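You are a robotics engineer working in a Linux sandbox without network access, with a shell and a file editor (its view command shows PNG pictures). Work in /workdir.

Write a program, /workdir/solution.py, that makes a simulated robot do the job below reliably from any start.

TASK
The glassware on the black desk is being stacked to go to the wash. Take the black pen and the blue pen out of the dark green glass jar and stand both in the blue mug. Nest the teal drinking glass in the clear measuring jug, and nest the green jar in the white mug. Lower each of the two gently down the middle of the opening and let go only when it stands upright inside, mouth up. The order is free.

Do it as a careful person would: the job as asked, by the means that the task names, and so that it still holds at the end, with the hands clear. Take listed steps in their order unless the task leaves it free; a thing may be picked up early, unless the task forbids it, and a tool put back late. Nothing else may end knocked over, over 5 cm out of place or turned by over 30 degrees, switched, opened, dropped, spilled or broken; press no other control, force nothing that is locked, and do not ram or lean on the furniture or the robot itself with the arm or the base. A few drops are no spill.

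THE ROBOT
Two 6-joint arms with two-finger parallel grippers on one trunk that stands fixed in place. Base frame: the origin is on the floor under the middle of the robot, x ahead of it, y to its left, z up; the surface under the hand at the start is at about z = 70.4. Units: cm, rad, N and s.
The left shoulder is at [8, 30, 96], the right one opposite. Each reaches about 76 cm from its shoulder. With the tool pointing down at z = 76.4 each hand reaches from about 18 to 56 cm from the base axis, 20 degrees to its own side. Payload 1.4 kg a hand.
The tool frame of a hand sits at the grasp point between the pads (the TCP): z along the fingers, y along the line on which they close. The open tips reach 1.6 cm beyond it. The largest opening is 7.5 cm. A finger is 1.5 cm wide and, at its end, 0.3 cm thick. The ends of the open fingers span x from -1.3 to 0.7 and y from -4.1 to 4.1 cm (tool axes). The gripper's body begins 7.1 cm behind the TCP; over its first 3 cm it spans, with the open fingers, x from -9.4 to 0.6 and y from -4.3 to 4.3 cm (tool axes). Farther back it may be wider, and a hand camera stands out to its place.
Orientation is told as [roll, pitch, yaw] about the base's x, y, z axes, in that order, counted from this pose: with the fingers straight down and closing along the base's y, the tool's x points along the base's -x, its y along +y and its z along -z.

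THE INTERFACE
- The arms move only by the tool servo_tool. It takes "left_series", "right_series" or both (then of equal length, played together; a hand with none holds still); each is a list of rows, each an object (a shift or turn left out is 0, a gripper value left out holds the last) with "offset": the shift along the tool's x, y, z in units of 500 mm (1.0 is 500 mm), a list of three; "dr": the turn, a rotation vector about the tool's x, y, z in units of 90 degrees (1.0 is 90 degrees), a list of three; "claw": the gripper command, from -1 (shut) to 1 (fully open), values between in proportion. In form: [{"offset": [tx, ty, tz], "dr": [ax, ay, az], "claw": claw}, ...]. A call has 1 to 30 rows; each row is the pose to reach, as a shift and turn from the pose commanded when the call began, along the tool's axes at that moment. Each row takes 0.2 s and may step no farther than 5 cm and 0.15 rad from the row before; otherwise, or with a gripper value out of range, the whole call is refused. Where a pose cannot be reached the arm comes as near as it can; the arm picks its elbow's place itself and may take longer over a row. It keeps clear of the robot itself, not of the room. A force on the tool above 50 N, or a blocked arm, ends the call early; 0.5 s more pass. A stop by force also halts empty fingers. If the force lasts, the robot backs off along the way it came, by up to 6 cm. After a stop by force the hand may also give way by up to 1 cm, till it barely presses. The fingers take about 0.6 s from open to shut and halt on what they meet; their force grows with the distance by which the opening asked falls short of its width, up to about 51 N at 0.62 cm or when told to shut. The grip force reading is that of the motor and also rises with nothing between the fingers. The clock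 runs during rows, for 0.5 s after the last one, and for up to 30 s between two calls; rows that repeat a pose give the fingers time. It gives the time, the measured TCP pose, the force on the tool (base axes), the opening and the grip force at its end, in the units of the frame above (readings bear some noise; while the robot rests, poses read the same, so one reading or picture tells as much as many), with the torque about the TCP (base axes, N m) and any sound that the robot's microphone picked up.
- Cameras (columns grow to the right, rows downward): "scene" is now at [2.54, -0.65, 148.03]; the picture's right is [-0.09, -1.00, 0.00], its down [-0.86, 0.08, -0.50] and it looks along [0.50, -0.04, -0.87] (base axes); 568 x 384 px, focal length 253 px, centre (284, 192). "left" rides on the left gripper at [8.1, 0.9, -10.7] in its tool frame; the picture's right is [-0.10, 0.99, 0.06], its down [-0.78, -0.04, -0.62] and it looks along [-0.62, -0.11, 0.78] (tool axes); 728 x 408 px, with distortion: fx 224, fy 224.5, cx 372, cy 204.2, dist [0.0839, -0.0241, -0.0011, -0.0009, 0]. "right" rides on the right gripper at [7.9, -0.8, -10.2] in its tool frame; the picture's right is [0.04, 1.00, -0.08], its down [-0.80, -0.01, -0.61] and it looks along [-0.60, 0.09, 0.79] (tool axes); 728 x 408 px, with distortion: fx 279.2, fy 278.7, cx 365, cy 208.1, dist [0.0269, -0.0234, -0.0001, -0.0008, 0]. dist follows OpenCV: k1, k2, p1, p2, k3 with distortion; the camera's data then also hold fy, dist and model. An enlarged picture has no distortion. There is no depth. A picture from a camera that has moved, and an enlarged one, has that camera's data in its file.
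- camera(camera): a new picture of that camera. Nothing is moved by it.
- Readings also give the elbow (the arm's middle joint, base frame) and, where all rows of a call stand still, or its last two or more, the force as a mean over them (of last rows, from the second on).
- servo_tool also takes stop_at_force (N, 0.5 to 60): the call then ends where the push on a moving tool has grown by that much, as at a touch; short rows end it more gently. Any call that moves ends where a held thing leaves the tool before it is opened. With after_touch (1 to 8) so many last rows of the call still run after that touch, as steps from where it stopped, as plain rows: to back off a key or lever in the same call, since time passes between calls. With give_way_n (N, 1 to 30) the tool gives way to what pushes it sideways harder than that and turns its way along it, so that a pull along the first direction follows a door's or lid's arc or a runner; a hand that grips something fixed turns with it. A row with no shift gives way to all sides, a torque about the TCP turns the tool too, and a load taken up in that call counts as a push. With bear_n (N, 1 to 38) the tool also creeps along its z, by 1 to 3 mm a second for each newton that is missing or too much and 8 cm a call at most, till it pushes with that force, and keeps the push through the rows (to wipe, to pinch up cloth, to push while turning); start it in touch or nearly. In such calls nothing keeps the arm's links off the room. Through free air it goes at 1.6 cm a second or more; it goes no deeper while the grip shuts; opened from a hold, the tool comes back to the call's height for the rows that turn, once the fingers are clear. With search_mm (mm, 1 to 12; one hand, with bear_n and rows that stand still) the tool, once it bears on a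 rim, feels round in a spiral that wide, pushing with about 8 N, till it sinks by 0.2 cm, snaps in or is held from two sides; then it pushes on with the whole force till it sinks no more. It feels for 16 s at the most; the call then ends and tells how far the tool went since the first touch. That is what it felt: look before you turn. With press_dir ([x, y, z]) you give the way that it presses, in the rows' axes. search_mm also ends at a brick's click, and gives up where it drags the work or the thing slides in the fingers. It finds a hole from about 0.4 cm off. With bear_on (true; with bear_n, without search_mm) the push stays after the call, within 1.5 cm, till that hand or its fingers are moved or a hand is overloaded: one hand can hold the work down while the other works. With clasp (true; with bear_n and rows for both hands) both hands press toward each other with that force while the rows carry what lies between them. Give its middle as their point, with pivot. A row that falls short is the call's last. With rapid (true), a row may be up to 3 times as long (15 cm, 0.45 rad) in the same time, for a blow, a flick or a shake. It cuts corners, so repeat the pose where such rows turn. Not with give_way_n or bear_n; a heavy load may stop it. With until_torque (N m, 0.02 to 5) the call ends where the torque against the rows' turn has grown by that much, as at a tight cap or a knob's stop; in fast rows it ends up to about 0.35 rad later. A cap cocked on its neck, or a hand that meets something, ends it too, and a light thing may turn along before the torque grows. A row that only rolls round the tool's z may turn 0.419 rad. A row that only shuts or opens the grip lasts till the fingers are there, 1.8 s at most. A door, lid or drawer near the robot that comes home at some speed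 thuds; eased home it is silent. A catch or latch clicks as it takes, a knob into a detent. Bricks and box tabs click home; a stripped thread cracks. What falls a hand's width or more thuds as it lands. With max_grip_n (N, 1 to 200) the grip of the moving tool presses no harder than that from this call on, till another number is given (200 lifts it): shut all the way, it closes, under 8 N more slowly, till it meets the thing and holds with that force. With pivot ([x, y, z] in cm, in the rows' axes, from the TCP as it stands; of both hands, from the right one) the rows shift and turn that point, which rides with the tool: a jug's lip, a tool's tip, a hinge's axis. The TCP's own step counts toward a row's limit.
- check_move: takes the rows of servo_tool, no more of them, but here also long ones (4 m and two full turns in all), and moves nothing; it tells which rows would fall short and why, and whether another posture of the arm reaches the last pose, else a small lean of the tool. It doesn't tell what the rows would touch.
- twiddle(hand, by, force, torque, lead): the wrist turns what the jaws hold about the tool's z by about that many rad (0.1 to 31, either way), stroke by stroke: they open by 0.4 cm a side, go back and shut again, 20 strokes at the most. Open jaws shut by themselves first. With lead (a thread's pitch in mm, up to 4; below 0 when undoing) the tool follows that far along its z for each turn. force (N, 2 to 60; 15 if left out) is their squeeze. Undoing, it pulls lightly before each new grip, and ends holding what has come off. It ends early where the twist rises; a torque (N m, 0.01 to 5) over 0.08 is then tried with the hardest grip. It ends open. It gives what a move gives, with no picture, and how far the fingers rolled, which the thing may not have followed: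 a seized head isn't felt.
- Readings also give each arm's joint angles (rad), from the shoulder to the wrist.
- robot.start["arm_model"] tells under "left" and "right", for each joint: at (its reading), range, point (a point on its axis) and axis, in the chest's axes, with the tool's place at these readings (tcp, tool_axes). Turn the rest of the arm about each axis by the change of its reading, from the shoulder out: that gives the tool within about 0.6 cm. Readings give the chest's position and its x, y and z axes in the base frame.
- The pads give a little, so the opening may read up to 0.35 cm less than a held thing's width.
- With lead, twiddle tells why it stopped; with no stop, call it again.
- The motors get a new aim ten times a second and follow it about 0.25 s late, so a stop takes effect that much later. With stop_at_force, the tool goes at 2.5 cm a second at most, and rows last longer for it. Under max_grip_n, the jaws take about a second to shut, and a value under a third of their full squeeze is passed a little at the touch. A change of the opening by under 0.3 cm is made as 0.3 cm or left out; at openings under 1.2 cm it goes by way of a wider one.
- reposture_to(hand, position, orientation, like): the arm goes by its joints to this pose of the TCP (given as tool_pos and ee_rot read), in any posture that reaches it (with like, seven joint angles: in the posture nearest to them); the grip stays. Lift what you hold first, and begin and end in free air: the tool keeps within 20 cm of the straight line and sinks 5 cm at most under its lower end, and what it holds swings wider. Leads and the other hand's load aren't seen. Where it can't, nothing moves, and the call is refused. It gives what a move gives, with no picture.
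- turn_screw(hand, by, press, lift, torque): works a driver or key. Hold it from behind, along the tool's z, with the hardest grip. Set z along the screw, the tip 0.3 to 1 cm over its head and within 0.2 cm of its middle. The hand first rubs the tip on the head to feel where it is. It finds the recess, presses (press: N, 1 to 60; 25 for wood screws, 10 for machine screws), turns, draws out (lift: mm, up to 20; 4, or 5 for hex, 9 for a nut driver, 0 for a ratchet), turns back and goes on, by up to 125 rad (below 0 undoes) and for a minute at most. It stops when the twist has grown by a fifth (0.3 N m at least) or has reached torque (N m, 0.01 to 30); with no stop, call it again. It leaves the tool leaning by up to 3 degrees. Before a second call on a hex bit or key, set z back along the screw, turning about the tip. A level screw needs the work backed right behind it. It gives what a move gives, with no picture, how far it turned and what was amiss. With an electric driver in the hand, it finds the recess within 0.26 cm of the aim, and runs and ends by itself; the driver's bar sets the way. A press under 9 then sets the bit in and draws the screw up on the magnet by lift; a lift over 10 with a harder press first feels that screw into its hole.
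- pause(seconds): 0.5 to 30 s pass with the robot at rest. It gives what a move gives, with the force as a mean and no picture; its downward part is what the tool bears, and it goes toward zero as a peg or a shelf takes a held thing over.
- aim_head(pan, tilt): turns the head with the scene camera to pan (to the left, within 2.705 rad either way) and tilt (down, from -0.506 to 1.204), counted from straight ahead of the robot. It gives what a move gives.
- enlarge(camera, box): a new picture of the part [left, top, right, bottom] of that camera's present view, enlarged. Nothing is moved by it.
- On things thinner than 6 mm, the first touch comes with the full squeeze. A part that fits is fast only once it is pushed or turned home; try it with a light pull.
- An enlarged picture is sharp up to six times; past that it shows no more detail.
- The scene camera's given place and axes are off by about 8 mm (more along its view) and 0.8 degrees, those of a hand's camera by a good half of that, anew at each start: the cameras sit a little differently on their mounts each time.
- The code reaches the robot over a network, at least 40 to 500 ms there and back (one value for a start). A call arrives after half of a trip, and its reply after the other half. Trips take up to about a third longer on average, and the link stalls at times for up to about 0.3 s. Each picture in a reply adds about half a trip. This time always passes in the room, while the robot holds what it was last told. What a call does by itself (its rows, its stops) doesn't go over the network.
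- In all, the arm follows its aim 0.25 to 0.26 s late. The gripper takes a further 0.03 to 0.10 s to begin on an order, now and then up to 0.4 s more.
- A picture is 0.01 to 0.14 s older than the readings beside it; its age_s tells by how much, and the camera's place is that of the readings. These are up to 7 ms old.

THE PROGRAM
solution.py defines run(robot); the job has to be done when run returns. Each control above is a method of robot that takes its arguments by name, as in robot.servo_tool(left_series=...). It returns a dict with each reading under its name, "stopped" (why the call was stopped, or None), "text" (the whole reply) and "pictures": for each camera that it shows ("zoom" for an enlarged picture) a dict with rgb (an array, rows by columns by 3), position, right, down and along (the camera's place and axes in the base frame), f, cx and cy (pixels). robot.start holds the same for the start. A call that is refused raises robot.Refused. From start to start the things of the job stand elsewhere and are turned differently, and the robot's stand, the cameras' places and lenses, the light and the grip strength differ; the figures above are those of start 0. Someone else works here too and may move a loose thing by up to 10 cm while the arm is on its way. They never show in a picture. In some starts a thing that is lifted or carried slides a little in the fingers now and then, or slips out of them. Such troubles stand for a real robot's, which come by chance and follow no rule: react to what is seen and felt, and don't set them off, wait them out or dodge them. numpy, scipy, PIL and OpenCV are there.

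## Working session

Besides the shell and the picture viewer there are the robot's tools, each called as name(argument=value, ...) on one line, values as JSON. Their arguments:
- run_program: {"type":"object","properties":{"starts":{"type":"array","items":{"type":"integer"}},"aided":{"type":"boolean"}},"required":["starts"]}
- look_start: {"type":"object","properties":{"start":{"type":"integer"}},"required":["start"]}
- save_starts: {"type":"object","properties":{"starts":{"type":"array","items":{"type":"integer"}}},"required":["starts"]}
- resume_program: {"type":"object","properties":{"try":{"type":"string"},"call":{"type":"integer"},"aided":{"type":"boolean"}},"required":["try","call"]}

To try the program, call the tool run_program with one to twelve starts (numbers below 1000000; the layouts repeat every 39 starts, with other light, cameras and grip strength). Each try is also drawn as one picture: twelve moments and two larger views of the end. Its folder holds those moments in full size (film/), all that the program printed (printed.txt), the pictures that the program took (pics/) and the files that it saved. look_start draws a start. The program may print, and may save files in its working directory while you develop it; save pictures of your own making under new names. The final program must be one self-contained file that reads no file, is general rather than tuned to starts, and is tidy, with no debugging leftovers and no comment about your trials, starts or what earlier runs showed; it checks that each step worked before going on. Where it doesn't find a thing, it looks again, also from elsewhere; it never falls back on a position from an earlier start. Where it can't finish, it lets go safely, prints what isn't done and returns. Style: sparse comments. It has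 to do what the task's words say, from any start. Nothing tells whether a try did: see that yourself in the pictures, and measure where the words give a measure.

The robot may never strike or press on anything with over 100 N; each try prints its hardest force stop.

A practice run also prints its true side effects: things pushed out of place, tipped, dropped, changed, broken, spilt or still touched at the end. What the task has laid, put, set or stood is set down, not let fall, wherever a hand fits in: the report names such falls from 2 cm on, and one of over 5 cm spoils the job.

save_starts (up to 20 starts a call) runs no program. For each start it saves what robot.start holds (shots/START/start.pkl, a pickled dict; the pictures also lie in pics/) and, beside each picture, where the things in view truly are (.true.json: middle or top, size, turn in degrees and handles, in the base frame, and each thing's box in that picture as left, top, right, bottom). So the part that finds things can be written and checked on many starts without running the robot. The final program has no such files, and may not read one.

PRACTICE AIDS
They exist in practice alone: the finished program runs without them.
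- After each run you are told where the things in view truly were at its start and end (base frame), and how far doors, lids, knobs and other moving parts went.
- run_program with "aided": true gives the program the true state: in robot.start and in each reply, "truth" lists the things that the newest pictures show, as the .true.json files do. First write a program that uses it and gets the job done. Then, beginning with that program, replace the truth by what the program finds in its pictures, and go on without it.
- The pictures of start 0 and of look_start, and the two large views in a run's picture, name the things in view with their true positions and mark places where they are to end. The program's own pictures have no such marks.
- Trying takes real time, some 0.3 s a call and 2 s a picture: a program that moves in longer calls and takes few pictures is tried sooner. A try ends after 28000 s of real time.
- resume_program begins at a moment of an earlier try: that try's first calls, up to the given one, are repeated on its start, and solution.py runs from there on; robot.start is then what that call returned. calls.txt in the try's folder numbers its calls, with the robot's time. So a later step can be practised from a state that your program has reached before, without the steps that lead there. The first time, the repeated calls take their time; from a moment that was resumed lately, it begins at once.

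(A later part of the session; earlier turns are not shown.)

```bash
cd /workdir; cat dev/mode.py; wc -l src/*; cat build.sh; cat src/g_job.py
```

```text
DROP=('glass','jar','black pen'); TIP=1.0
def AFTER(g,side,thing): log('>> drop',thing,g.tool(side)[:3,3])
exec(open('/workdir/dev/drop.py').read())
   238 src/a_geometry.py
   212 src/b_pictures.py
   518 src/c_world.py
   116 src/d_plan.py
   344 src/e_rig.py
   612 src/g_job.py
  2040 total
#!/bin/sh
cd /workdir; cat src/*.py > dev/core.py; python3 -c "import ast;ast.parse(open('dev/core.py').read())"
if [ "$1" = final ]; then grep -v '^ *log(' dev/core.py > solution.py; else printf "import sys; sys.path.insert(0,'/workdir/dev')\nfrom hook import run\n" > solution.py; fi
# --------------------------------------------------------------------------------------- job

WALL_OPENING, PEN_OPENING = 4.0, 2.5
PEN_SEEN, PEN_CERTAIN, PEN_LEANS = 0.25, 0.38, (0.17, 0.33, 0.48)
Grasp = namedtuple('Grasp', 'cost side tool lift opening spot')


def wall_grips(kind, height, pitches, walls, depths):
    """Tool poses, in the vessel's frame, that pinch its left or right wall at most this deep."""
    shape = SHAPES[kind]
    outer, inner = shape.mouth * height, (shape.mouth - shape.wall) * height
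    depths = np.linspace(1, 0.1, 45)[:, None] * depths
    backs = depths * np.tan(pitches)
    fronts = 1.3 * np.cos(pitches) + ((depths - 1.3 * np.sin(pitches)) * np.tan(0.75 - pitches)).clip(0)
    # The inner finger spans a chord of the rim; squeezed on a long one, the vessel would swing.
    deepest = (backs + fronts < 1.2 * inner).argmax(0), np.arange(len(pitches))
    back, front, depth = backs[deepest], fronts[deepest], depths[deepest]
    middle = (outer + np.sqrt(inner**2 - (back + front)**2 / 4)) / 2
    return (pose(vec(0, walls * middle, height), vec(-walls * (shape.mouth - shape.foot), 0, 0))
            @ tool_pose(vec((back - front) / 2, 0, -depth), 0, pitches) @ pose((-0.5, 0, -1.6)))


def desk_grips(grips, spins, opening, radius):
    """Grips spun about the axis of a lying thing, with the fingers kept above the desk; and their cost."""
    grips, balls = pose(turn=vec(0, 0, spins))[:, None] @ grips, finger_balls(opening)
    excess = ((apply(grips, balls[:, :3])[..., 0] + balls[:, 3]).max(-1) - radius).clip(0)
    return moved(grips, vec(-excess, 0, 0)), 150 * excess**2 + 15 * spins[:, None]**2


def vessel_balls(kind, frame):
    """Balls that cover a vessel, given its scaled pose."""
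    radius = SHAPES[kind].mouth * norm(frame[:3, 2])
    return np.c_[apply(frame, vec(0, 0, [0.15, 0.5, 0.85])), np.full(3, radius)]


def pen_clearance(tools, opening, pens, radius):
    """Cost of the fingers or their rail coming near these pens."""
    balls = np.vstack([finger_balls(opening), vec(-0.7, np.arange(-3, 4, 1.5), -7, 1.3), (-0.7, 0, -5, 1.3)])
    gaps = [(segment_gap(apply(tools, balls[:, :3]), pen) - balls[:, 3]).min(-1) - radius for pen in pens]
    return sum(25 * (1 - gap / 0.7).clip(0)**2 for gap in gaps)


def best_heading(planner, foot, grips, rise, spare):
    """For each grip on a vessel that stands at foot, the best tool pose and its cost."""
    turns = np.arange(-1.32, 1.33, 0.11)
    tools = pose(foot, vec(0, 0, bearing(foot - shoulder(planner.side)) + turns))[:, None] @ grips
    cost = planner.cost(tools, spare) + planner.cost(moved(tools, rise * UP), spare) + 3 * turns[:, None]**2
    return tools[cost.argmin(0), np.arange(len(grips))], cost.min(0)


class Job:
    def __init__(self, robot):
        self.rig = Rig(robot)
        self.world = self.rig.world
        self.troubles = (Setback, robot.Refused)
        self.origins, self.done, self.shaken = {}, set(), False
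        self.pen_grip = self.bare_desk = None

    # Vessels

    def dodge(self, kind, tools):
        """The shift that the fingers need to clear the nest's rim, for tools that seat the vessel."""
        world, edges = self.world, finger_edges('left')[0]
        points = apply(tools, edges - np.sign(edges) * (0, FULL_OPENING / 2 - 0.6, 0)) - world.mouth(NESTS[kind])
        excess = (norm(points[..., :2], axis=-1) - world.bores(NESTS[kind])[1]) * (points[..., 2] < 0.2)
        worst = np.take_along_axis(points, excess.argmax(-1)[..., None, None], -2)[..., 0, :]
        return -unit(worst * (1, 1, 0)) * excess.max(-1, keepdims=True).clip(0)

    def vessel_grasp(self, kind, pens=()):
        """The best hand and tool pose to take a vessel for its nest, after their cost."""
        world, target, options = self.world, NESTS[kind], []
        pitches, walls, depths = grid(np.arange(0.1, 1.41, 0.05), (1, -1), (2.4, 2.0, 1.6, 1.25))
        grips = wall_grips(kind, world.height(kind), pitches, walls, depths)
        dodges = norm(self.dodge(kind, pose(world.seat(target)) @ grips), axis=1)
        awkward = (25 * (pitches - 0.4)**2 + 150 * (pitches - 0.95).clip(0)**2 + 15 * (2.4 - depths)**2
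                   + 50 * dodges**2)
        for side in SIDES:
            planner = self.rig.planner(side, WALL_OPENING, laden=False)
            tools, cost = best_heading(planner, world.foot(kind), grips, 4, [kind])
            cost += awkward + pen_clearance(tools, WALL_OPENING, pens, world.pen_size()[1])
            cost += best_heading(planner, world.seat(target), grips, world.height(target) + 1.5, [kind, target])[1]
            options.append((cost.min(), side, tools[cost.argmin()]))
            log('plan', kind, side, cost.min().round(1), pitches[cost.argmin()].round(2), walls[cost.argmin()], depths[cost.argmin()], dodges[cost.argmin()].round(2))
        return min(options, key=lambda option: option[0])

    def pick_vessel(self, kind):
        rig, world = self.rig, self.world
        for _ in range(4):
            axis = world.mouth(kind) - world.foot(kind)
            rig.watch((world.middle(kind) + world.middle(NESTS[kind])) / 2)
            rig.locate(NESTS[kind])
            rig.locate(kind)
            if not world.fallen(kind):
                break
            if axis @ (world.mouth(kind) - world.foot(kind)) < -world.height(kind)**2 / 2:
                world.reverse(kind)
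            self.raise_fallen(kind)
        else:
            raise Impasse('the %s still lies on its side' % NAMES[kind])
        cost, side, tool = self.vessel_grasp(kind, world.mates(None, kind))
        if cost > IMPOSSIBLE:
            raise Impasse('the %s is out of reach' % NAMES[kind])
        self.origins[kind] = world.foot(kind)
        self.take_vessel(kind, side, tool, 4 * UP, WALL_OPENING)
        rig.rise(side, 3.5)

    def take_vessel(self, kind, side, tool, lift, opening):
        """Grasp a vessel with this tool pose, coming from lift away."""
        rig, world, planned = self.rig, self.world, self.world.ends(kind)
        rig.asked[side] = opening
        rig.travel(side, moved(tool, lift), [kind])
        rig.settle(side, moved(tool, lift), 0.3)
        if rig.inspect([kind], 0.3)[1] or norm(world.mouth(kind) - planned[1]) > 1.5:
            raise Setback('the %s has been moved' % NAMES[kind])
        turn = np.cross(unit(planned[1] - planned[0]), unit(world.mouth(kind) - world.foot(kind)))
        tool = pose(world.mouth(kind), turn) @ pose(-planned[1]) @ tool
        rig.settle(side, moved(tool, 0.83 * lift), 0.15)
        if rig.descend(side, tool) > 0.7:
            raise Setback('the fingers came down on the ' + NAMES[kind])
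        rig.settle(side, tool)
        rig.clasp(side, 200 if opening == WALL_OPENING else 30)
        if not EMPTY < rig.opening(side) < (1.5 if opening == WALL_OPENING else opening):
            if world.fallen(kind):  # its two ends look alike, and this may have been the closed one
                world.reverse(kind)
            raise Setback('the fingers missed the ' + NAMES[kind])
        world.take(kind, side, rig.tool(side))
        rig.loads[side] = vessel_balls(kind, inv(rig.tool(side)) @ world.frame(kind, rig.tools))

    def track(self, kind, slack, *others):
        """Update a held vessel's pose; return those of the other vessels that are not seen."""
        rig, world = self.rig, self.world
        side = world.held[kind][0]
        if rig.opening(side) < EMPTY:
            raise Setback('the %s slipped out' % NAMES[kind])
        missing = rig.inspect([kind, *others], slack)[1]
        if kind in missing:
            raise Setback('lost sight of the %s in the hand' % NAMES[kind])
        rig.loads[side] = vessel_balls(kind, inv(rig.tool(side)) @ world.frame(kind, rig.tools))
        log('held', kind, world.vessel(kind, rig.tools)[:3, 3] - world.seat(NESTS[kind]), np.degrees(leaning(world.vessel(kind, rig.tools)[:3, 2])), world.state[world.at[kind]], rig.opening(side))
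        return missing

    def upright_at(self, kind, foot):
        """The tool pose that holds the vessel upright there."""
        vessel = self.world.vessel(kind, self.rig.tools)
        return (pose(foot) @ inv(pose(vessel[:3, 3], leaning(vessel[:3, 2])))
                @ self.rig.tool(self.world.held[kind][0]))

    def carry(self, kind, foot, rise, spare=()):
        side, tool = self.world.held[kind][0], self.upright_at(kind, foot)
        grip = inv(pose(foot, (0, 0, bearing(tool[:3, 1]) - np.pi / 2))) @ tool
        tool = best_heading(self.rig.planner(side), foot, grip[None], rise, spare)[0][0]
        self.rig.travel(side, moved(tool, rise * UP), spare)

    def set_down(self, kind, floor):
        """Let go of a vessel that rests at this height."""
        rig, world = self.rig, self.world
        side, (x, y, _) = world.held[kind][0], world.vessel(kind, rig.tools)[:3, 3]
        rig.release(side, rig.opening(side) + 1)
        world.leave(kind, vec(x, y, floor))
        rig.rise(side, 6.5)

    def lower_vessel(self, kind):
        rig, world, target = self.rig, self.world, NESTS[kind]
        side, depth = world.held[kind][0], (world.mouth(target) - world.seat(target))[2]

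        def at(rise):
            seated = self.upright_at(kind, world.seat(target))
            return moved(seated, rise * UP + (rise < 2) * self.dodge(kind, seated).clip(-0.8, 0.8))

        def check(slack):
            """The vessel's distance from the nest's axis, its height over the floor, and its tilt."""
            if self.track(kind, slack, target):
                raise Setback('the %s has been moved' % NAMES[target])
            vessel = world.vessel(kind, rig.tools)
            way = vessel[:3, 3] - world.seat(target)
            return norm(way[:2]), way[2], norm(leaning(vessel[:3, 2]))

        self.track(kind, 0.3)
        rig.locate(target)
        self.carry(kind, world.seat(target), depth + 2.5, [target])
        for swing in (-0.7, 0.3):
            rig.watch(world.mouth(target), swing)
            check(0.2)
        for count in range(5):
            rig.settle(side, at(depth + 0.8))
            aside, _, tilt = check(0.1)
            if aside < (0.3 if target == 'jug' else 0.11) + 0.02 * count and tilt < 0.025:
                break
        for rise, step in ((depth - 1.5, 0.8), (depth / 2, 1.5), (1.0, 1.5), (-0.35, 0.5)):
            rig.descend(side, at(rise), step)
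            aside, above, tilt = check(0.1)
            if aside > 1 + (rise < 2) or above > max(rise, 0) + 0.9 or tilt > 0.1:
                raise Setback('the %s caught in the %s' % (NAMES[kind], NAMES[target]))
        if above > 0.2:
            rig.descend(side, at(-0.35), 0.5)
        self.set_down(kind, world.seat(target)[2])

    def nest(self, kind):
        rig, world, target = self.rig, self.world, NESTS[kind]
        self.done.discard(kind)
        if kind not in world.held and not world.nested(kind):
            self.pick_vessel(kind)
        if kind in world.held:
            self.lower_vessel(kind)
        rig.watch(world.middle(target))
        offset = world.foot(kind) - world.foot(target)
        views = rig.locate(target)
        world.leave(kind, world.foot(target) + offset)
        world.confirm(views, [kind], 0.15)
        if not world.shows_nested(views, kind):
            rig.refind(kind)
            raise Setback('the %s is not in the %s' % (NAMES[kind], NAMES[target]))
        self.done.add(kind)

    # Pens

    def find_pens(self, views, kind):
        """Fit the pens that should stand in this vessel; return their merits."""
        world, merits = self.world, {}
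        names = [name for name in PENS if world.homes[name] == kind]
        for name in names:
            world.pens.pop(name, None)
        for name in names:
            world.pens[name], merits[name] = world.standing_pen(views, name, kind)
        return merits

    def stand_costs(self, planner, grips):
        """The cost of standing a pen in the blue mug, for each tool pose in the pen's frame."""
        world = self.world
        return np.min([best_heading(planner, world.seat('blue'), pose((-4 * lean, 0, 0), (0, lean, 0)) @ grips,
                                    world.height('blue') + 2, ['blue'])[1] for lean in PEN_LEANS], 0)

    def pen_grasp(self, side, name):
        """The best tool poses to take a standing pen and draw it out, after their cost."""
        world, planner = self.world, self.rig.planner(side, PEN_OPENING)
        kind, (foot, top) = world.homes[name], world.pens[name]
        axis, mouth, slopes = unit(top - foot), world.mouth(kind), np.arange(0.1, 1.95, 0.1)
        turns, picks, downs, tips = grid(np.arange(-1.2, 1.21, 0.15), np.arange(len(slopes)),
                                         (1.1, 1.5, 1.9), (0, 0.15, 0.3, 0.45))
        headings, pitches = bearing(top - shoulder(side)) + turns, slopes[picks]
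        tools = (pose(top - downs[:, None] * axis, leaning(axis)) @ tool_pose((0, 0, 0), headings, pitches)
                 @ pose(vec(0.15, 0, 0.6 * np.sin(pitches)**2 - 0.95)))
        inside = axis * (mouth[2] - foot[2]) / axis[2]
        # On its way out the pen may tip toward the arm, which then need not reach so far.
        pull = np.array([pose(foot + inside + part / 2 * (mouth - foot - inside),
                              part * tips[:, None] * level(headings - np.pi / 2))
                         @ pose(part * (inside + 2 * axis) - foot - inside) @ tools
                         for part in (0, 0.2, 0.45, 0.7, 1)])
        balls = finger_balls(PEN_OPENING)
        centres = apply(tools, balls[:, :3]) - mouth
        rim = (np.hypot(norm(centres[..., :2], axis=-1) - world.bores(kind)[1], centres[..., 2].clip(0))
               - balls[:, 3]).min(-1)
        stands = self.stand_costs(planner, tool_pose((world.pen_size()[0] - 1.5) * UP, 0, slopes))
        cost = (planner.cost(np.array([tools, moved(tools, 4 * axis), pull[-1]]), [kind]).sum(0)
                + stands[picks] + 3 * turns**2 + 20 * tips + 10 * (pitches - 0.5)**2
                + 10 * (1.9 - downs) + 25 * (1 - rim / 0.8).clip(0)**2
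                + sum(pen_clearance(tools, opening, world.mates(name, kind), world.pen_size()[1])
                      for opening in (0.5, PEN_OPENING)))
        best = cost.argmin()
        log('plan', name, side, cost[best].round(1), np.array([turns[best], pitches[best], downs[best], tips[best], rim[best]]))
< truncated lines 275-338 >
...:] + 1.5 * level(ways)[:, None]
            cost += 30 * (1 - (norm(resting[:, :, None] - centres, axis=-1) - radii).min((1, 2)) / 5).clip(0)**2
        log('stand', cost.min().round(1), turns[cost.argmin()].round(2), ways[cost.argmin()].round(2), leans[cost.argmin()])
        return tools[cost.argmin()]

    def stand_pen(self, name, kind):
        rig, world, side = self.rig, self.world, self.world.homes[name]
        self.find_pens(rig.locate(kind), kind)
        seat, tool = world.seat(kind), self.pen_stand(side, name, kind)
        rise = world.mouth(kind) - seat + 3 * UP
        rig.travel(side, moved(tool, rise), [kind])
        rig.watch(world.mouth(kind))
        views, missing = rig.inspect([kind], 0.3, apply(rig.tool(side), self.pen_grip))
        if missing or norm(world.seat(kind) - seat) > 2:
            raise Setback('the %s has been moved' % NAMES[kind])
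        if rig.opening(side) < EMPTY:
            raise Setback('the %s slipped out' % name)
        ends, merit = world.held_pen(views, name, rig.tool(side), self.pen_grip)
        slips, axis = apply(inv(rig.tool(side)), ends) - self.pen_grip, unit(np.diff(self.pen_grip, axis=0))
        slips = (slips - slips @ axis.T * axis) * (merit > PEN_SEEN)
        self.pen_grip = self.pen_grip + slips
        log('held pen', merit, slips.ravel(), rig.opening(side))
        if norm(slips[0]) > 2.5:
            raise Setback('the %s has swung in the fingers' % name)
        tool = moved(tool, world.seat(kind) - seat) @ pose(-0.7 * slips[0] - 0.3 * slips[1])
        rig.settle(side, moved(tool, rise), 0.2)
        short = rig.descend(side, moved(tool, 0.8 * UP), 2.5)
        if short > 2.5:
            raise Setback('the %s met something on its way down' % name)
        if not short:
            rig.descend(side, moved(tool, -0.4 * UP), 0.7)
        rig.release(side, PEN_OPENING)
        world.homes[name], world.pens[name] = kind, apply(tool, self.pen_grip)
        rig.nudge(side, rig.tool(side) @ pose(5 * axis[0]))

    def check_pens(self):
        rig, world = self.rig, self.world
        rig.watch(world.mouth('blue'))
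        merits = self.find_pens(rig.locate('blue'), 'blue')
        if min(merits.values(), default=1) < PEN_CERTAIN:
            merits = self.find_pens(rig.circle('blue'), 'blue')
        for name, merit in merits.items():
            if merit < PEN_CERTAIN:
                self.seek_pen(name)
        self.done |= {name for name in merits if world.homes[name] == 'blue'}

    def move_pens(self):
        rig, world = self.rig, self.world
        self.done -= set(PENS)
        self.bare_desk = self.bare_desk or rig.overlook()
        for _ in range(7):
            for name in PENS:
                if world.homes[name] in SIDES:
                    self.stand_pen(name, 'blue')
            for name in PENS:
                if world.homes[name] not in SHAPES:
                    self.seek_pen(name)
            self.check_pens()
            kinds = set(world.homes.values()) & set(SHAPES) - {'blue'}
            lying = [name for name in PENS if world.fallen(name)]
            if kinds:
                kind = kinds.pop()
                self.find_pens(rig.circle(kind), kind)
                self.pick_pen(kind)
            elif lying:
                self.raise_fallen(lying[0])
            else:
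                break
        if not self.done >= set(PENS):
            raise Setback('not in the blue mug: ' + ', '.join(set(PENS) - self.done))

    # Things that have fallen

    def seek_pen(self, name):
        """Look for a pen on the desk, and in the vessels near its last known place."""
        rig, world = self.rig, self.world
        last = world.pens[name]
        views = [rig.overlook()] + [rig.look(side, last, 20) for side in SIDES]
        for view in views[1:]:
            world.observe(view)
        ends, merit = world.lying_pen(views, name, self.bare_desk)
        for _ in range(3):
            guess = ends.mean(0)
            for view in rig.flank(guess, 20, ends):
                world.observe(view)
                views.append(view)
            ends, merit = world.lying_pen(views, name, self.bare_desk)
            if norm(ends.mean(0) - guess) < 3:
                break
        options = [(PEN_SEEN, None, last), (merit - 0.3, 'desk', ends)]
        for kind in SHAPES:
            if norm((world.foot(kind) - last[0])[:2]) < 9 and not world.fallen(kind):
                world.homes[name] = kind
                options.append((self.find_pens(rig.circle(kind), kind)[name], kind, world.pens[name]))
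        _, world.homes[name], world.pens[name] = max(options, key=lambda option: option[0])
        log('seek', name, [(round(float(merit), 2), home) for merit, home, _ in options], world.pens[name].ravel())

    def free_spots(self, thing):
        """The place where a thing lies, and places between the vessels that look bare."""
        world, view = self.world, self.rig.overlook()
        corners = np.array([world.ends(thing).mean(0), *self.origins.values(), *map(world.foot, SHAPES)])
        spots = np.vstack([corners, world.rng.dirichlet(np.full(len(corners), 0.3), 600) @ corners])
        spots[:, 2] = world.desk
        angles, radii = grid(np.arange(24) * np.pi / 12, (1, 2, 3, 4, 5))
        patches = spots[:, None] + radii[:, None] * level(angles)
        pixels = view.project(patches)
        shades, shown = sample(view.image, pixels).max(-1), view.shows(pixels) & view.unhidden(patches)
        bare = ((shades > 2.2 * np.median(shades[shown]) + 5) & shown).sum(1) < 2
        roomy = self.rig.planner('left').gaps(spots[:, None] + 5 * UP, np.array([4.0]), [thing]) > 1
        return np.vstack([spots[0], spots[bare & roomy & (world.desk_margin(spots) > 7)][:30]])

    def end_grasps(self, thing, frames, spots):
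        """For each frame of a lying thing, the best grasp at its top that lets a hand stand it up."""
        world, radius, options = self.world, self.world.radius(thing), []
        if thing in PENS:
            pitches, downs = grid(np.arange(0.8, 1.95, 0.12), (1.5, 3.5))
            grips = tool_pose(vec(0, 0, world.pen_size()[0] - downs), 0, pitches) @ pose((0.15, 0, radius - 1.6))
            opening, spins, lifts = PEN_OPENING, np.arange(-0.3, 0.31, 0.15), np.tile(4 * UP, (len(frames), 1))
        else:
            pitches, walls = grid(np.arange(0.7, 1.36, 0.08), (1, -1))
            grips = wall_grips(thing, world.height(thing), pitches, walls, 2.2 + 0 * walls)
            opening, spins, lifts = WALL_OPENING, np.arange(-1, 1.01, 0.2), 3.5 * frames[:, :3, 2]
        spun, awkward = desk_grips(grips, spins, opening, radius)
        tools = frames[:, None, None] @ spun
        for side in SIDES:
            planner = self.rig.planner(side, opening, laden=False)
            stands = np.array([self.stand_costs(planner, grips)] if thing in PENS else
                              [best_heading(planner, spot, grips, 4, [thing])[1] + 100 * (pitches - 1).clip(0)**2
                               for spot in spots])
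            costs = (planner.cost(tools, [thing]) + planner.cost(moved(tools, lifts[:, None, None]), [thing])
                     + awkward + stands.min(0))
            picks = [np.unravel_index(cost.argmin(), cost.shape) for cost in costs]
            options.append([Grasp(cost[pick], side, tool[pick], lift, opening, spots[stands[:, pick[1]].argmin()])
                            for cost, tool, lift, pick in zip(costs, tools, lifts, picks)])
        return [min(pair, key=lambda grasp: grasp.cost) for pair in zip(*options)]

    def middle_grasp(self, thing):
        """The best grasp across the middle of a lying thing."""
        ends, radius, opening, options = self.world.ends(thing), self.world.radius(thing), PEN_OPENING, []
        if thing in NESTS:
            ends, opening = along(ends, 5)[[0, 3]], FULL_OPENING
        pitches, parts = grid(np.arange(1.2, 2.75, 0.1), (0.2, 0.35, 0.5, 0.65, 0.8))
        grips = (tool_pose(vec(0, 0, parts * norm(ends[1] - ends[0])), 0, pitches)
                 @ pose((0.15, 0, min(radius, 1) - 1.6)))
        grips, awkward = desk_grips(grips, np.arange(-0.6, 0.61, 0.15), opening, radius)
        tools = axis_frame(np.array([ends, ends[::-1]]))[:, None, None] @ grips
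        for side in SIDES:
            planner = self.rig.planner(side, opening, laden=False)
            cost = (planner.cost(np.array([tools, tools @ pose((0, 0, -3.5 - radius))]), [thing]).sum(0) + awkward
                    + 2 * posture(side, tools).angles[..., 5]**2 + 100 * (parts - 0.5)**2)
            tool = tools.reshape(-1, 4, 4)[cost.argmin()]
            options.append(Grasp(cost.min(), side, tool, -(3.5 + radius) * tool[:3, 2], opening, None))
        return min(options, key=lambda grasp: grasp.cost)

    def better_lay(self, thing, grasp, spots):
        """The best move on the desk for a thing that is held across its middle, so that its top can be taken."""
        world, ends = self.world, self.world.ends(thing)
        places, turns = grid(np.arange(len(spots)), np.arange(-2.4, 2.41, 0.4))
        moves = world.rng.permutation(pose(spots[places], vec(0, 0, turns)) @ pose(-spots[0]))
        tools, planner = moves @ grasp.tool, self.rig.planner(grasp.side, grasp.opening)
        planner.load = np.c_[apply(inv(grasp.tool), along(ends, 8)), np.full(8, world.radius(thing))]
        costs = planner.cost(np.array([tools, moves @ moved(grasp.tool, grasp.lift)]), [thing]).sum(0)
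        moves, costs = moves[costs < 80][:60], costs[costs < 80][:60]
        if not len(moves):
            raise Impasse('no room on the desk for the ' + NAMES[thing])
        costs += [later.cost for later in self.end_grasps(thing, axis_frame(apply(moves, ends)), spots)]
        log('lay', len(costs), costs.min(), apply(moves[costs.argmin()], ends).ravel())
        return moves[costs.argmin()]

    def raise_fallen(self, thing):
        """Take up a lying pen, or stand a lying vessel up; if it lies awkwardly, only lay it better."""
        rig, world, spots = self.rig, self.world, self.free_spots(thing)
        ends, take = world.ends(thing), self.take_pen if thing in PENS else self.take_vessel
        cost, side, tool, lift, opening, spot = grasp = min(
            self.end_grasps(thing, axis_frame(ends)[None], spots)[0], self.middle_grasp(thing),
            key=lambda option: option.cost + 70 * (option.spot is None))
        log('fallen', thing, len(spots), cost, side, tool[:3, 2], spot)
        if cost > IMPOSSIBLE:
            raise Impasse('the %s lies out of reach' % NAMES[thing])
        if spot is not None:
            take(thing, side, tool, lift, opening)
            rig.rise(side, 5)
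            if thing in NESTS:
                self.origins[thing] = spot
                self.put_back()
            return
        move = self.better_lay(thing, grasp, spots)
        take(thing, side, tool, lift, opening)
        goal, ends = move @ rig.tool(side), apply(move, ends)
        try:
            rig.rise(side, 3)
            rig.travel(side, moved(goal, 3 * UP))
            rig.descend(side, goal, 0.8)
        except self.troubles:
            self.let_go()
            raise
        rig.release(side, rig.opening(side) + 1.5)
        if thing in PENS:
            world.homes[thing], world.pens[thing] = 'desk', ends
        else:
            world.leave(thing, ends[0], unit(ends[1] - ends[0]))
        rig.nudge(side, moved(goal, move[:3, :3] @ lift))

    # The whole

    def note_loss(self, side):
        """What this hand held is taken to lie below it."""
        rig, world = self.rig, self.world
        for kind, (holder, _) in list(world.held.items()):
            if holder == side:
                world.leave(kind, vec(*world.vessel(kind, rig.tools)[:2, 3], world.desk))
                if world.nested(kind):
                    world.leave(kind, world.seat(NESTS[kind]))
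        for name in PENS:
            if world.homes[name] == side:
                world.homes[name], world.pens[name] = None, apply(rig.tool(side), self.pen_grip)

    def recover(self):
        """Note what has left the fingers, and lift the hands clear."""
        rig = self.rig
        for side in SIDES:
            if rig.asked[side] == 0:
                rig.grip(side, 0)
                if rig.loads[side] is None or rig.opening(side) < EMPTY:
                    rig.release(side, rig.opening(side) + 1.5)
            if rig.loads[side] is None:
                self.note_loss(side)
            rig.back_off(side)

    def put_back(self):
        """Return what is still held to where it came from."""
        rig, world = self.rig, self.world
        for kind, (side, _) in list(world.held.items()):
            self.carry(kind, self.origins[kind], 4)
            rig.watch(self.origins[kind] + 8 * UP)
            for _ in range(2):
                rig.inspect([kind], 0.3)
                rig.settle(side, self.upright_at(kind, self.origins[kind] + 2 * UP), 0.3)
            rig.descend(side, self.upright_at(kind, self.origins[kind] - 0.4 * UP), 0.8)
            self.set_down(kind, world.desk)
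        for name in PENS:
            if world.homes[name] in SIDES:
                self.stand_pen(name, 'jar')

    def let_go(self):
        """As a last resort, lower what is held until it rests on something, and open the hand."""
        rig = self.rig
        for side in SIDES:
            if rig.loads[side] is not None:
                lowest = (apply(rig.tool(side), rig.loads[side][:, :3])[:, 2] - rig.loads[side][:, 3]).min()
                rig.descend(side, moved(rig.tool(side), (self.world.desk - lowest - 2) * UP))
                rig.release(side, rig.opening(side) + 1.5)
                rig.rise(side, 6.5)

    def attempt(self, step, *things):
        """Try a step a few times; return whether it worked."""
        for _ in range(4):
            try:
                if self.shaken:
                    self.recover()
                self.shaken = False
                step(*things)
                return True
            except self.troubles as trouble:
                print(trouble)
                self.shaken = True
                if isinstance(trouble, Impasse):
                    break
        return False

    def work(self):
        if not self.attempt(self.rig.survey):
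            return
        # Each further round checks that all still holds, and takes up what is left.
        for _ in range(4):
            before = set(self.done)
            for step in ((self.nest, 'glass'), (self.move_pens,), (self.nest, 'jar')):
                if not self.attempt(*step) and not self.attempt(self.put_back):
                    self.attempt(self.let_go)
                    return
            if before == self.done == {*PENS, *NESTS}:
                return


def run(robot):
    job = Job(robot)
    job.work()
    undone = [NAMES[thing] for thing in (*PENS, *NESTS) if thing not in job.done]
    print('Not done: ' + ', '.join(undone) if undone else 'Done.')
```

```bash
cd /workdir; sed -n 232,342p src/g_job.py
```

```text
    def pen_grasp(self, side, name):
        """The best tool poses to take a standing pen and draw it out, after their cost."""
        world, planner = self.world, self.rig.planner(side, PEN_OPENING)
        kind, (foot, top) = world.homes[name], world.pens[name]
        axis, mouth, slopes = unit(top - foot), world.mouth(kind), np.arange(0.1, 1.95, 0.1)
        turns, picks, downs, tips = grid(np.arange(-1.2, 1.21, 0.15), np.arange(len(slopes)),
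                                         (1.1, 1.5, 1.9), (0, 0.15, 0.3, 0.45))
        headings, pitches = bearing(top - shoulder(side)) + turns, slopes[picks]
        tools = (pose(top - downs[:, None] * axis, leaning(axis)) @ tool_pose((0, 0, 0), headings, pitches)
                 @ pose(vec(0.15, 0, 0.6 * np.sin(pitches)**2 - 0.95)))
        inside = axis * (mouth[2] - foot[2]) / axis[2]
        # On its way out the pen may tip toward the arm, which then need not reach so far.
        pull = np.array([pose(foot + inside + part / 2 * (mouth - foot - inside),
                              part * tips[:, None] * level(headings - np.pi / 2))
                         @ pose(part * (inside + 2 * axis) - foot - inside) @ tools
                         for part in (0, 0.2, 0.45, 0.7, 1)])
        balls = finger_balls(PEN_OPENING)
        centres = apply(tools, balls[:, :3]) - mouth
        rim = (np.hypot(norm(centres[..., :2], axis=-1) - world.bores(kind)[1], centres[..., 2].clip(0))
               - balls[:, 3]).min(-1)
        stands = self.stand_costs(planner, tool_pose((world.pen_size()[0] - 1.5) * UP, 0, slopes))
        cost = (planner.cost(np.array([tools, moved(tools, 4 * axis), pull[-1]]), [kind]).sum(0)
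                + stands[picks] + 3 * turns**2 + 20 * tips + 10 * (pitches - 0.5)**2
                + 10 * (1.9 - downs) + 25 * (1 - rim / 0.8).clip(0)**2
                + sum(pen_clearance(tools, opening, world.mates(name, kind), world.pen_size()[1])
                      for opening in (0.5, PEN_OPENING)))
        best = cost.argmin()
        log('plan', name, side, cost[best].round(1), np.array([turns[best], pitches[best], downs[best], tips[best], rim[best]]))
        return cost[best], pull[:, best]

    def pick_pen(self, kind):
        """Draw the handier pen out of this vessel."""
        rig, world = self.rig, self.world
        (cost, (tool, *pull)), side, name = min(
            ((self.pen_grasp(side, name), side, name) for side in SIDES for name in PENS
             if world.homes[name] == kind), key=lambda option: option[0][0])
        if cost > IMPOSSIBLE:
            raise Impasse('the %s is out of reach' % name)
        foot, top = world.pens[name]
        shift = self.take_pen(name, side, tool, 4 * unit(top - foot), PEN_OPENING)
        for stage in pull:
            rig.nudge(side, moved(stage, shift), pace=1.0)

    def take_pen(self, name, side, tool, lift, opening):
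        """Grasp a pen with this tool pose, coming from lift away; return the correction that it took."""
        rig, world, planned = self.rig, self.world, self.world.pens[name]
        lying = world.fallen(name)
        kind = 'blue' if lying else world.homes[name]
        rig.asked[side] = opening
        rig.travel(side, moved(tool, lift), [kind])
        rig.settle(side, moved(tool, lift), 0.3)
        views, missing = rig.inspect([kind], 0.3, planned)
        if missing:
            raise Setback('the %s has been moved' % NAMES[kind])
        ends, merit = world.sighted_pen(views[-1], name)
        shift = (ends[1] - planned[1]) * (merit > PEN_SEEN) * (1, 1, not lying)
        if norm(shift) > 1.3:
            raise Setback('the %s has moved' % name)
        tool = moved(tool, shift + 0.8 * lying * UP)
        rig.settle(side, moved(tool, lift))
        if rig.descend(side, tool) > 0.7:
            raise Setback('the fingers met something over the ' + name)
        rig.settle(side, tool)
        if lying:
            rig.descend(side, moved(tool, -1.4 * UP), 0.5)
        rig.clasp(side, 25)
        if not 0.35 < rig.opening(side) < 1.45:
            raise Setback('the fingers missed the ' + name)
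        self.pen_grip = apply(inv(rig.tool(side)), world.pens.pop(name)) * (1, 0, 1)
        world.homes[name], rig.loads[side] = side, np.c_[along(self.pen_grip, 8), np.ones(8)]
        return shift

    def pen_stand(self, side, name, kind):
        """The best tool pose that stands the held pen in a vessel, leaning out of the way to the jar."""
        world, planner, grip = self.world, self.rig.planner(side, PEN_OPENING), self.pen_grip
        seat, radius, mates = world.seat(kind), world.pen_size()[1], world.mates(name, kind)
        turns, ways, leans = grid(np.arange(-1.2, 1.21, 0.12), np.arange(16) * np.pi / 8, PEN_LEANS)
        down, depth, (floor, mouth) = grip[0] - grip[1], (world.mouth(kind) - seat)[2], world.bores(kind) - radius
        offsets = np.minimum(mouth - 0.6 - depth * np.tan(leans), 0.8)
        tools = (pose(seat + offsets[:, None] * level(ways), leans[:, None] * level(ways + np.pi / 2))
                 @ tool_pose((0, 0, 0), bearing(seat - shoulder(side)) + turns, np.arctan2(down[0], down[2]))
                 @ pose(-grip[0]))
        cost = (planner.cost(np.array([tools, moved(tools, (depth + 3) * UP)]), [kind]).sum(0)
                + 3 * turns**2 + 30 * leans + IMPOSSIBLE * (offsets < -floor)
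                + pen_clearance(tools, PEN_OPENING, mates, radius))
        pens = apply(tools, along(grip, 12))
        for mate in mates:
            swept = np.concatenate([pens + rise * UP for rise in (0, 3, 6, 9, 12)], 1)
            cost += 40 * (1 - segment_gap(swept, mate).min(1) / 2).clip(0)**2
        if not world.nested('jar'):
            centres, radii = body_balls(*self.vessel_grasp('jar')[1:], WALL_OPENING)
            resting = pens[:, 7:] + 1.5 * level(ways)[:, None]
            cost += 30 * (1 - (norm(resting[:, :, None] - centres, axis=-1) - radii).min((1, 2)) / 5).clip(0)**2
        log('stand', cost.min().round(1), turns[cost.argmin()].round(2), ways[cost.argmin()].round(2), leans[cost.argmin()])
        return tools[cost.argmin()]

    def stand_pen(self, name, kind):
        rig, world, side = self.rig, self.world, self.world.homes[name]
        self.find_pens(rig.locate(kind), kind)
        seat, tool = world.seat(kind), self.pen_stand(side, name, kind)
        rise = world.mouth(kind) - seat + 3 * UP
        rig.travel(side, moved(tool, rise), [kind])
        rig.watch(world.mouth(kind))
        views, missing = rig.inspect([kind], 0.3, apply(rig.tool(side), self.pen_grip))
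        if missing or norm(world.seat(kind) - seat) > 2:
            raise Setback('the %s has been moved' % NAMES[kind])
        if rig.opening(side) < EMPTY:
            raise Setback('the %s slipped out' % name)
        ends, merit = world.held_pen(views, name, rig.tool(side), self.pen_grip)
        slips, axis = apply(inv(rig.tool(side)), ends) - self.pen_grip, unit(np.diff(self.pen_grip, axis=0))
```

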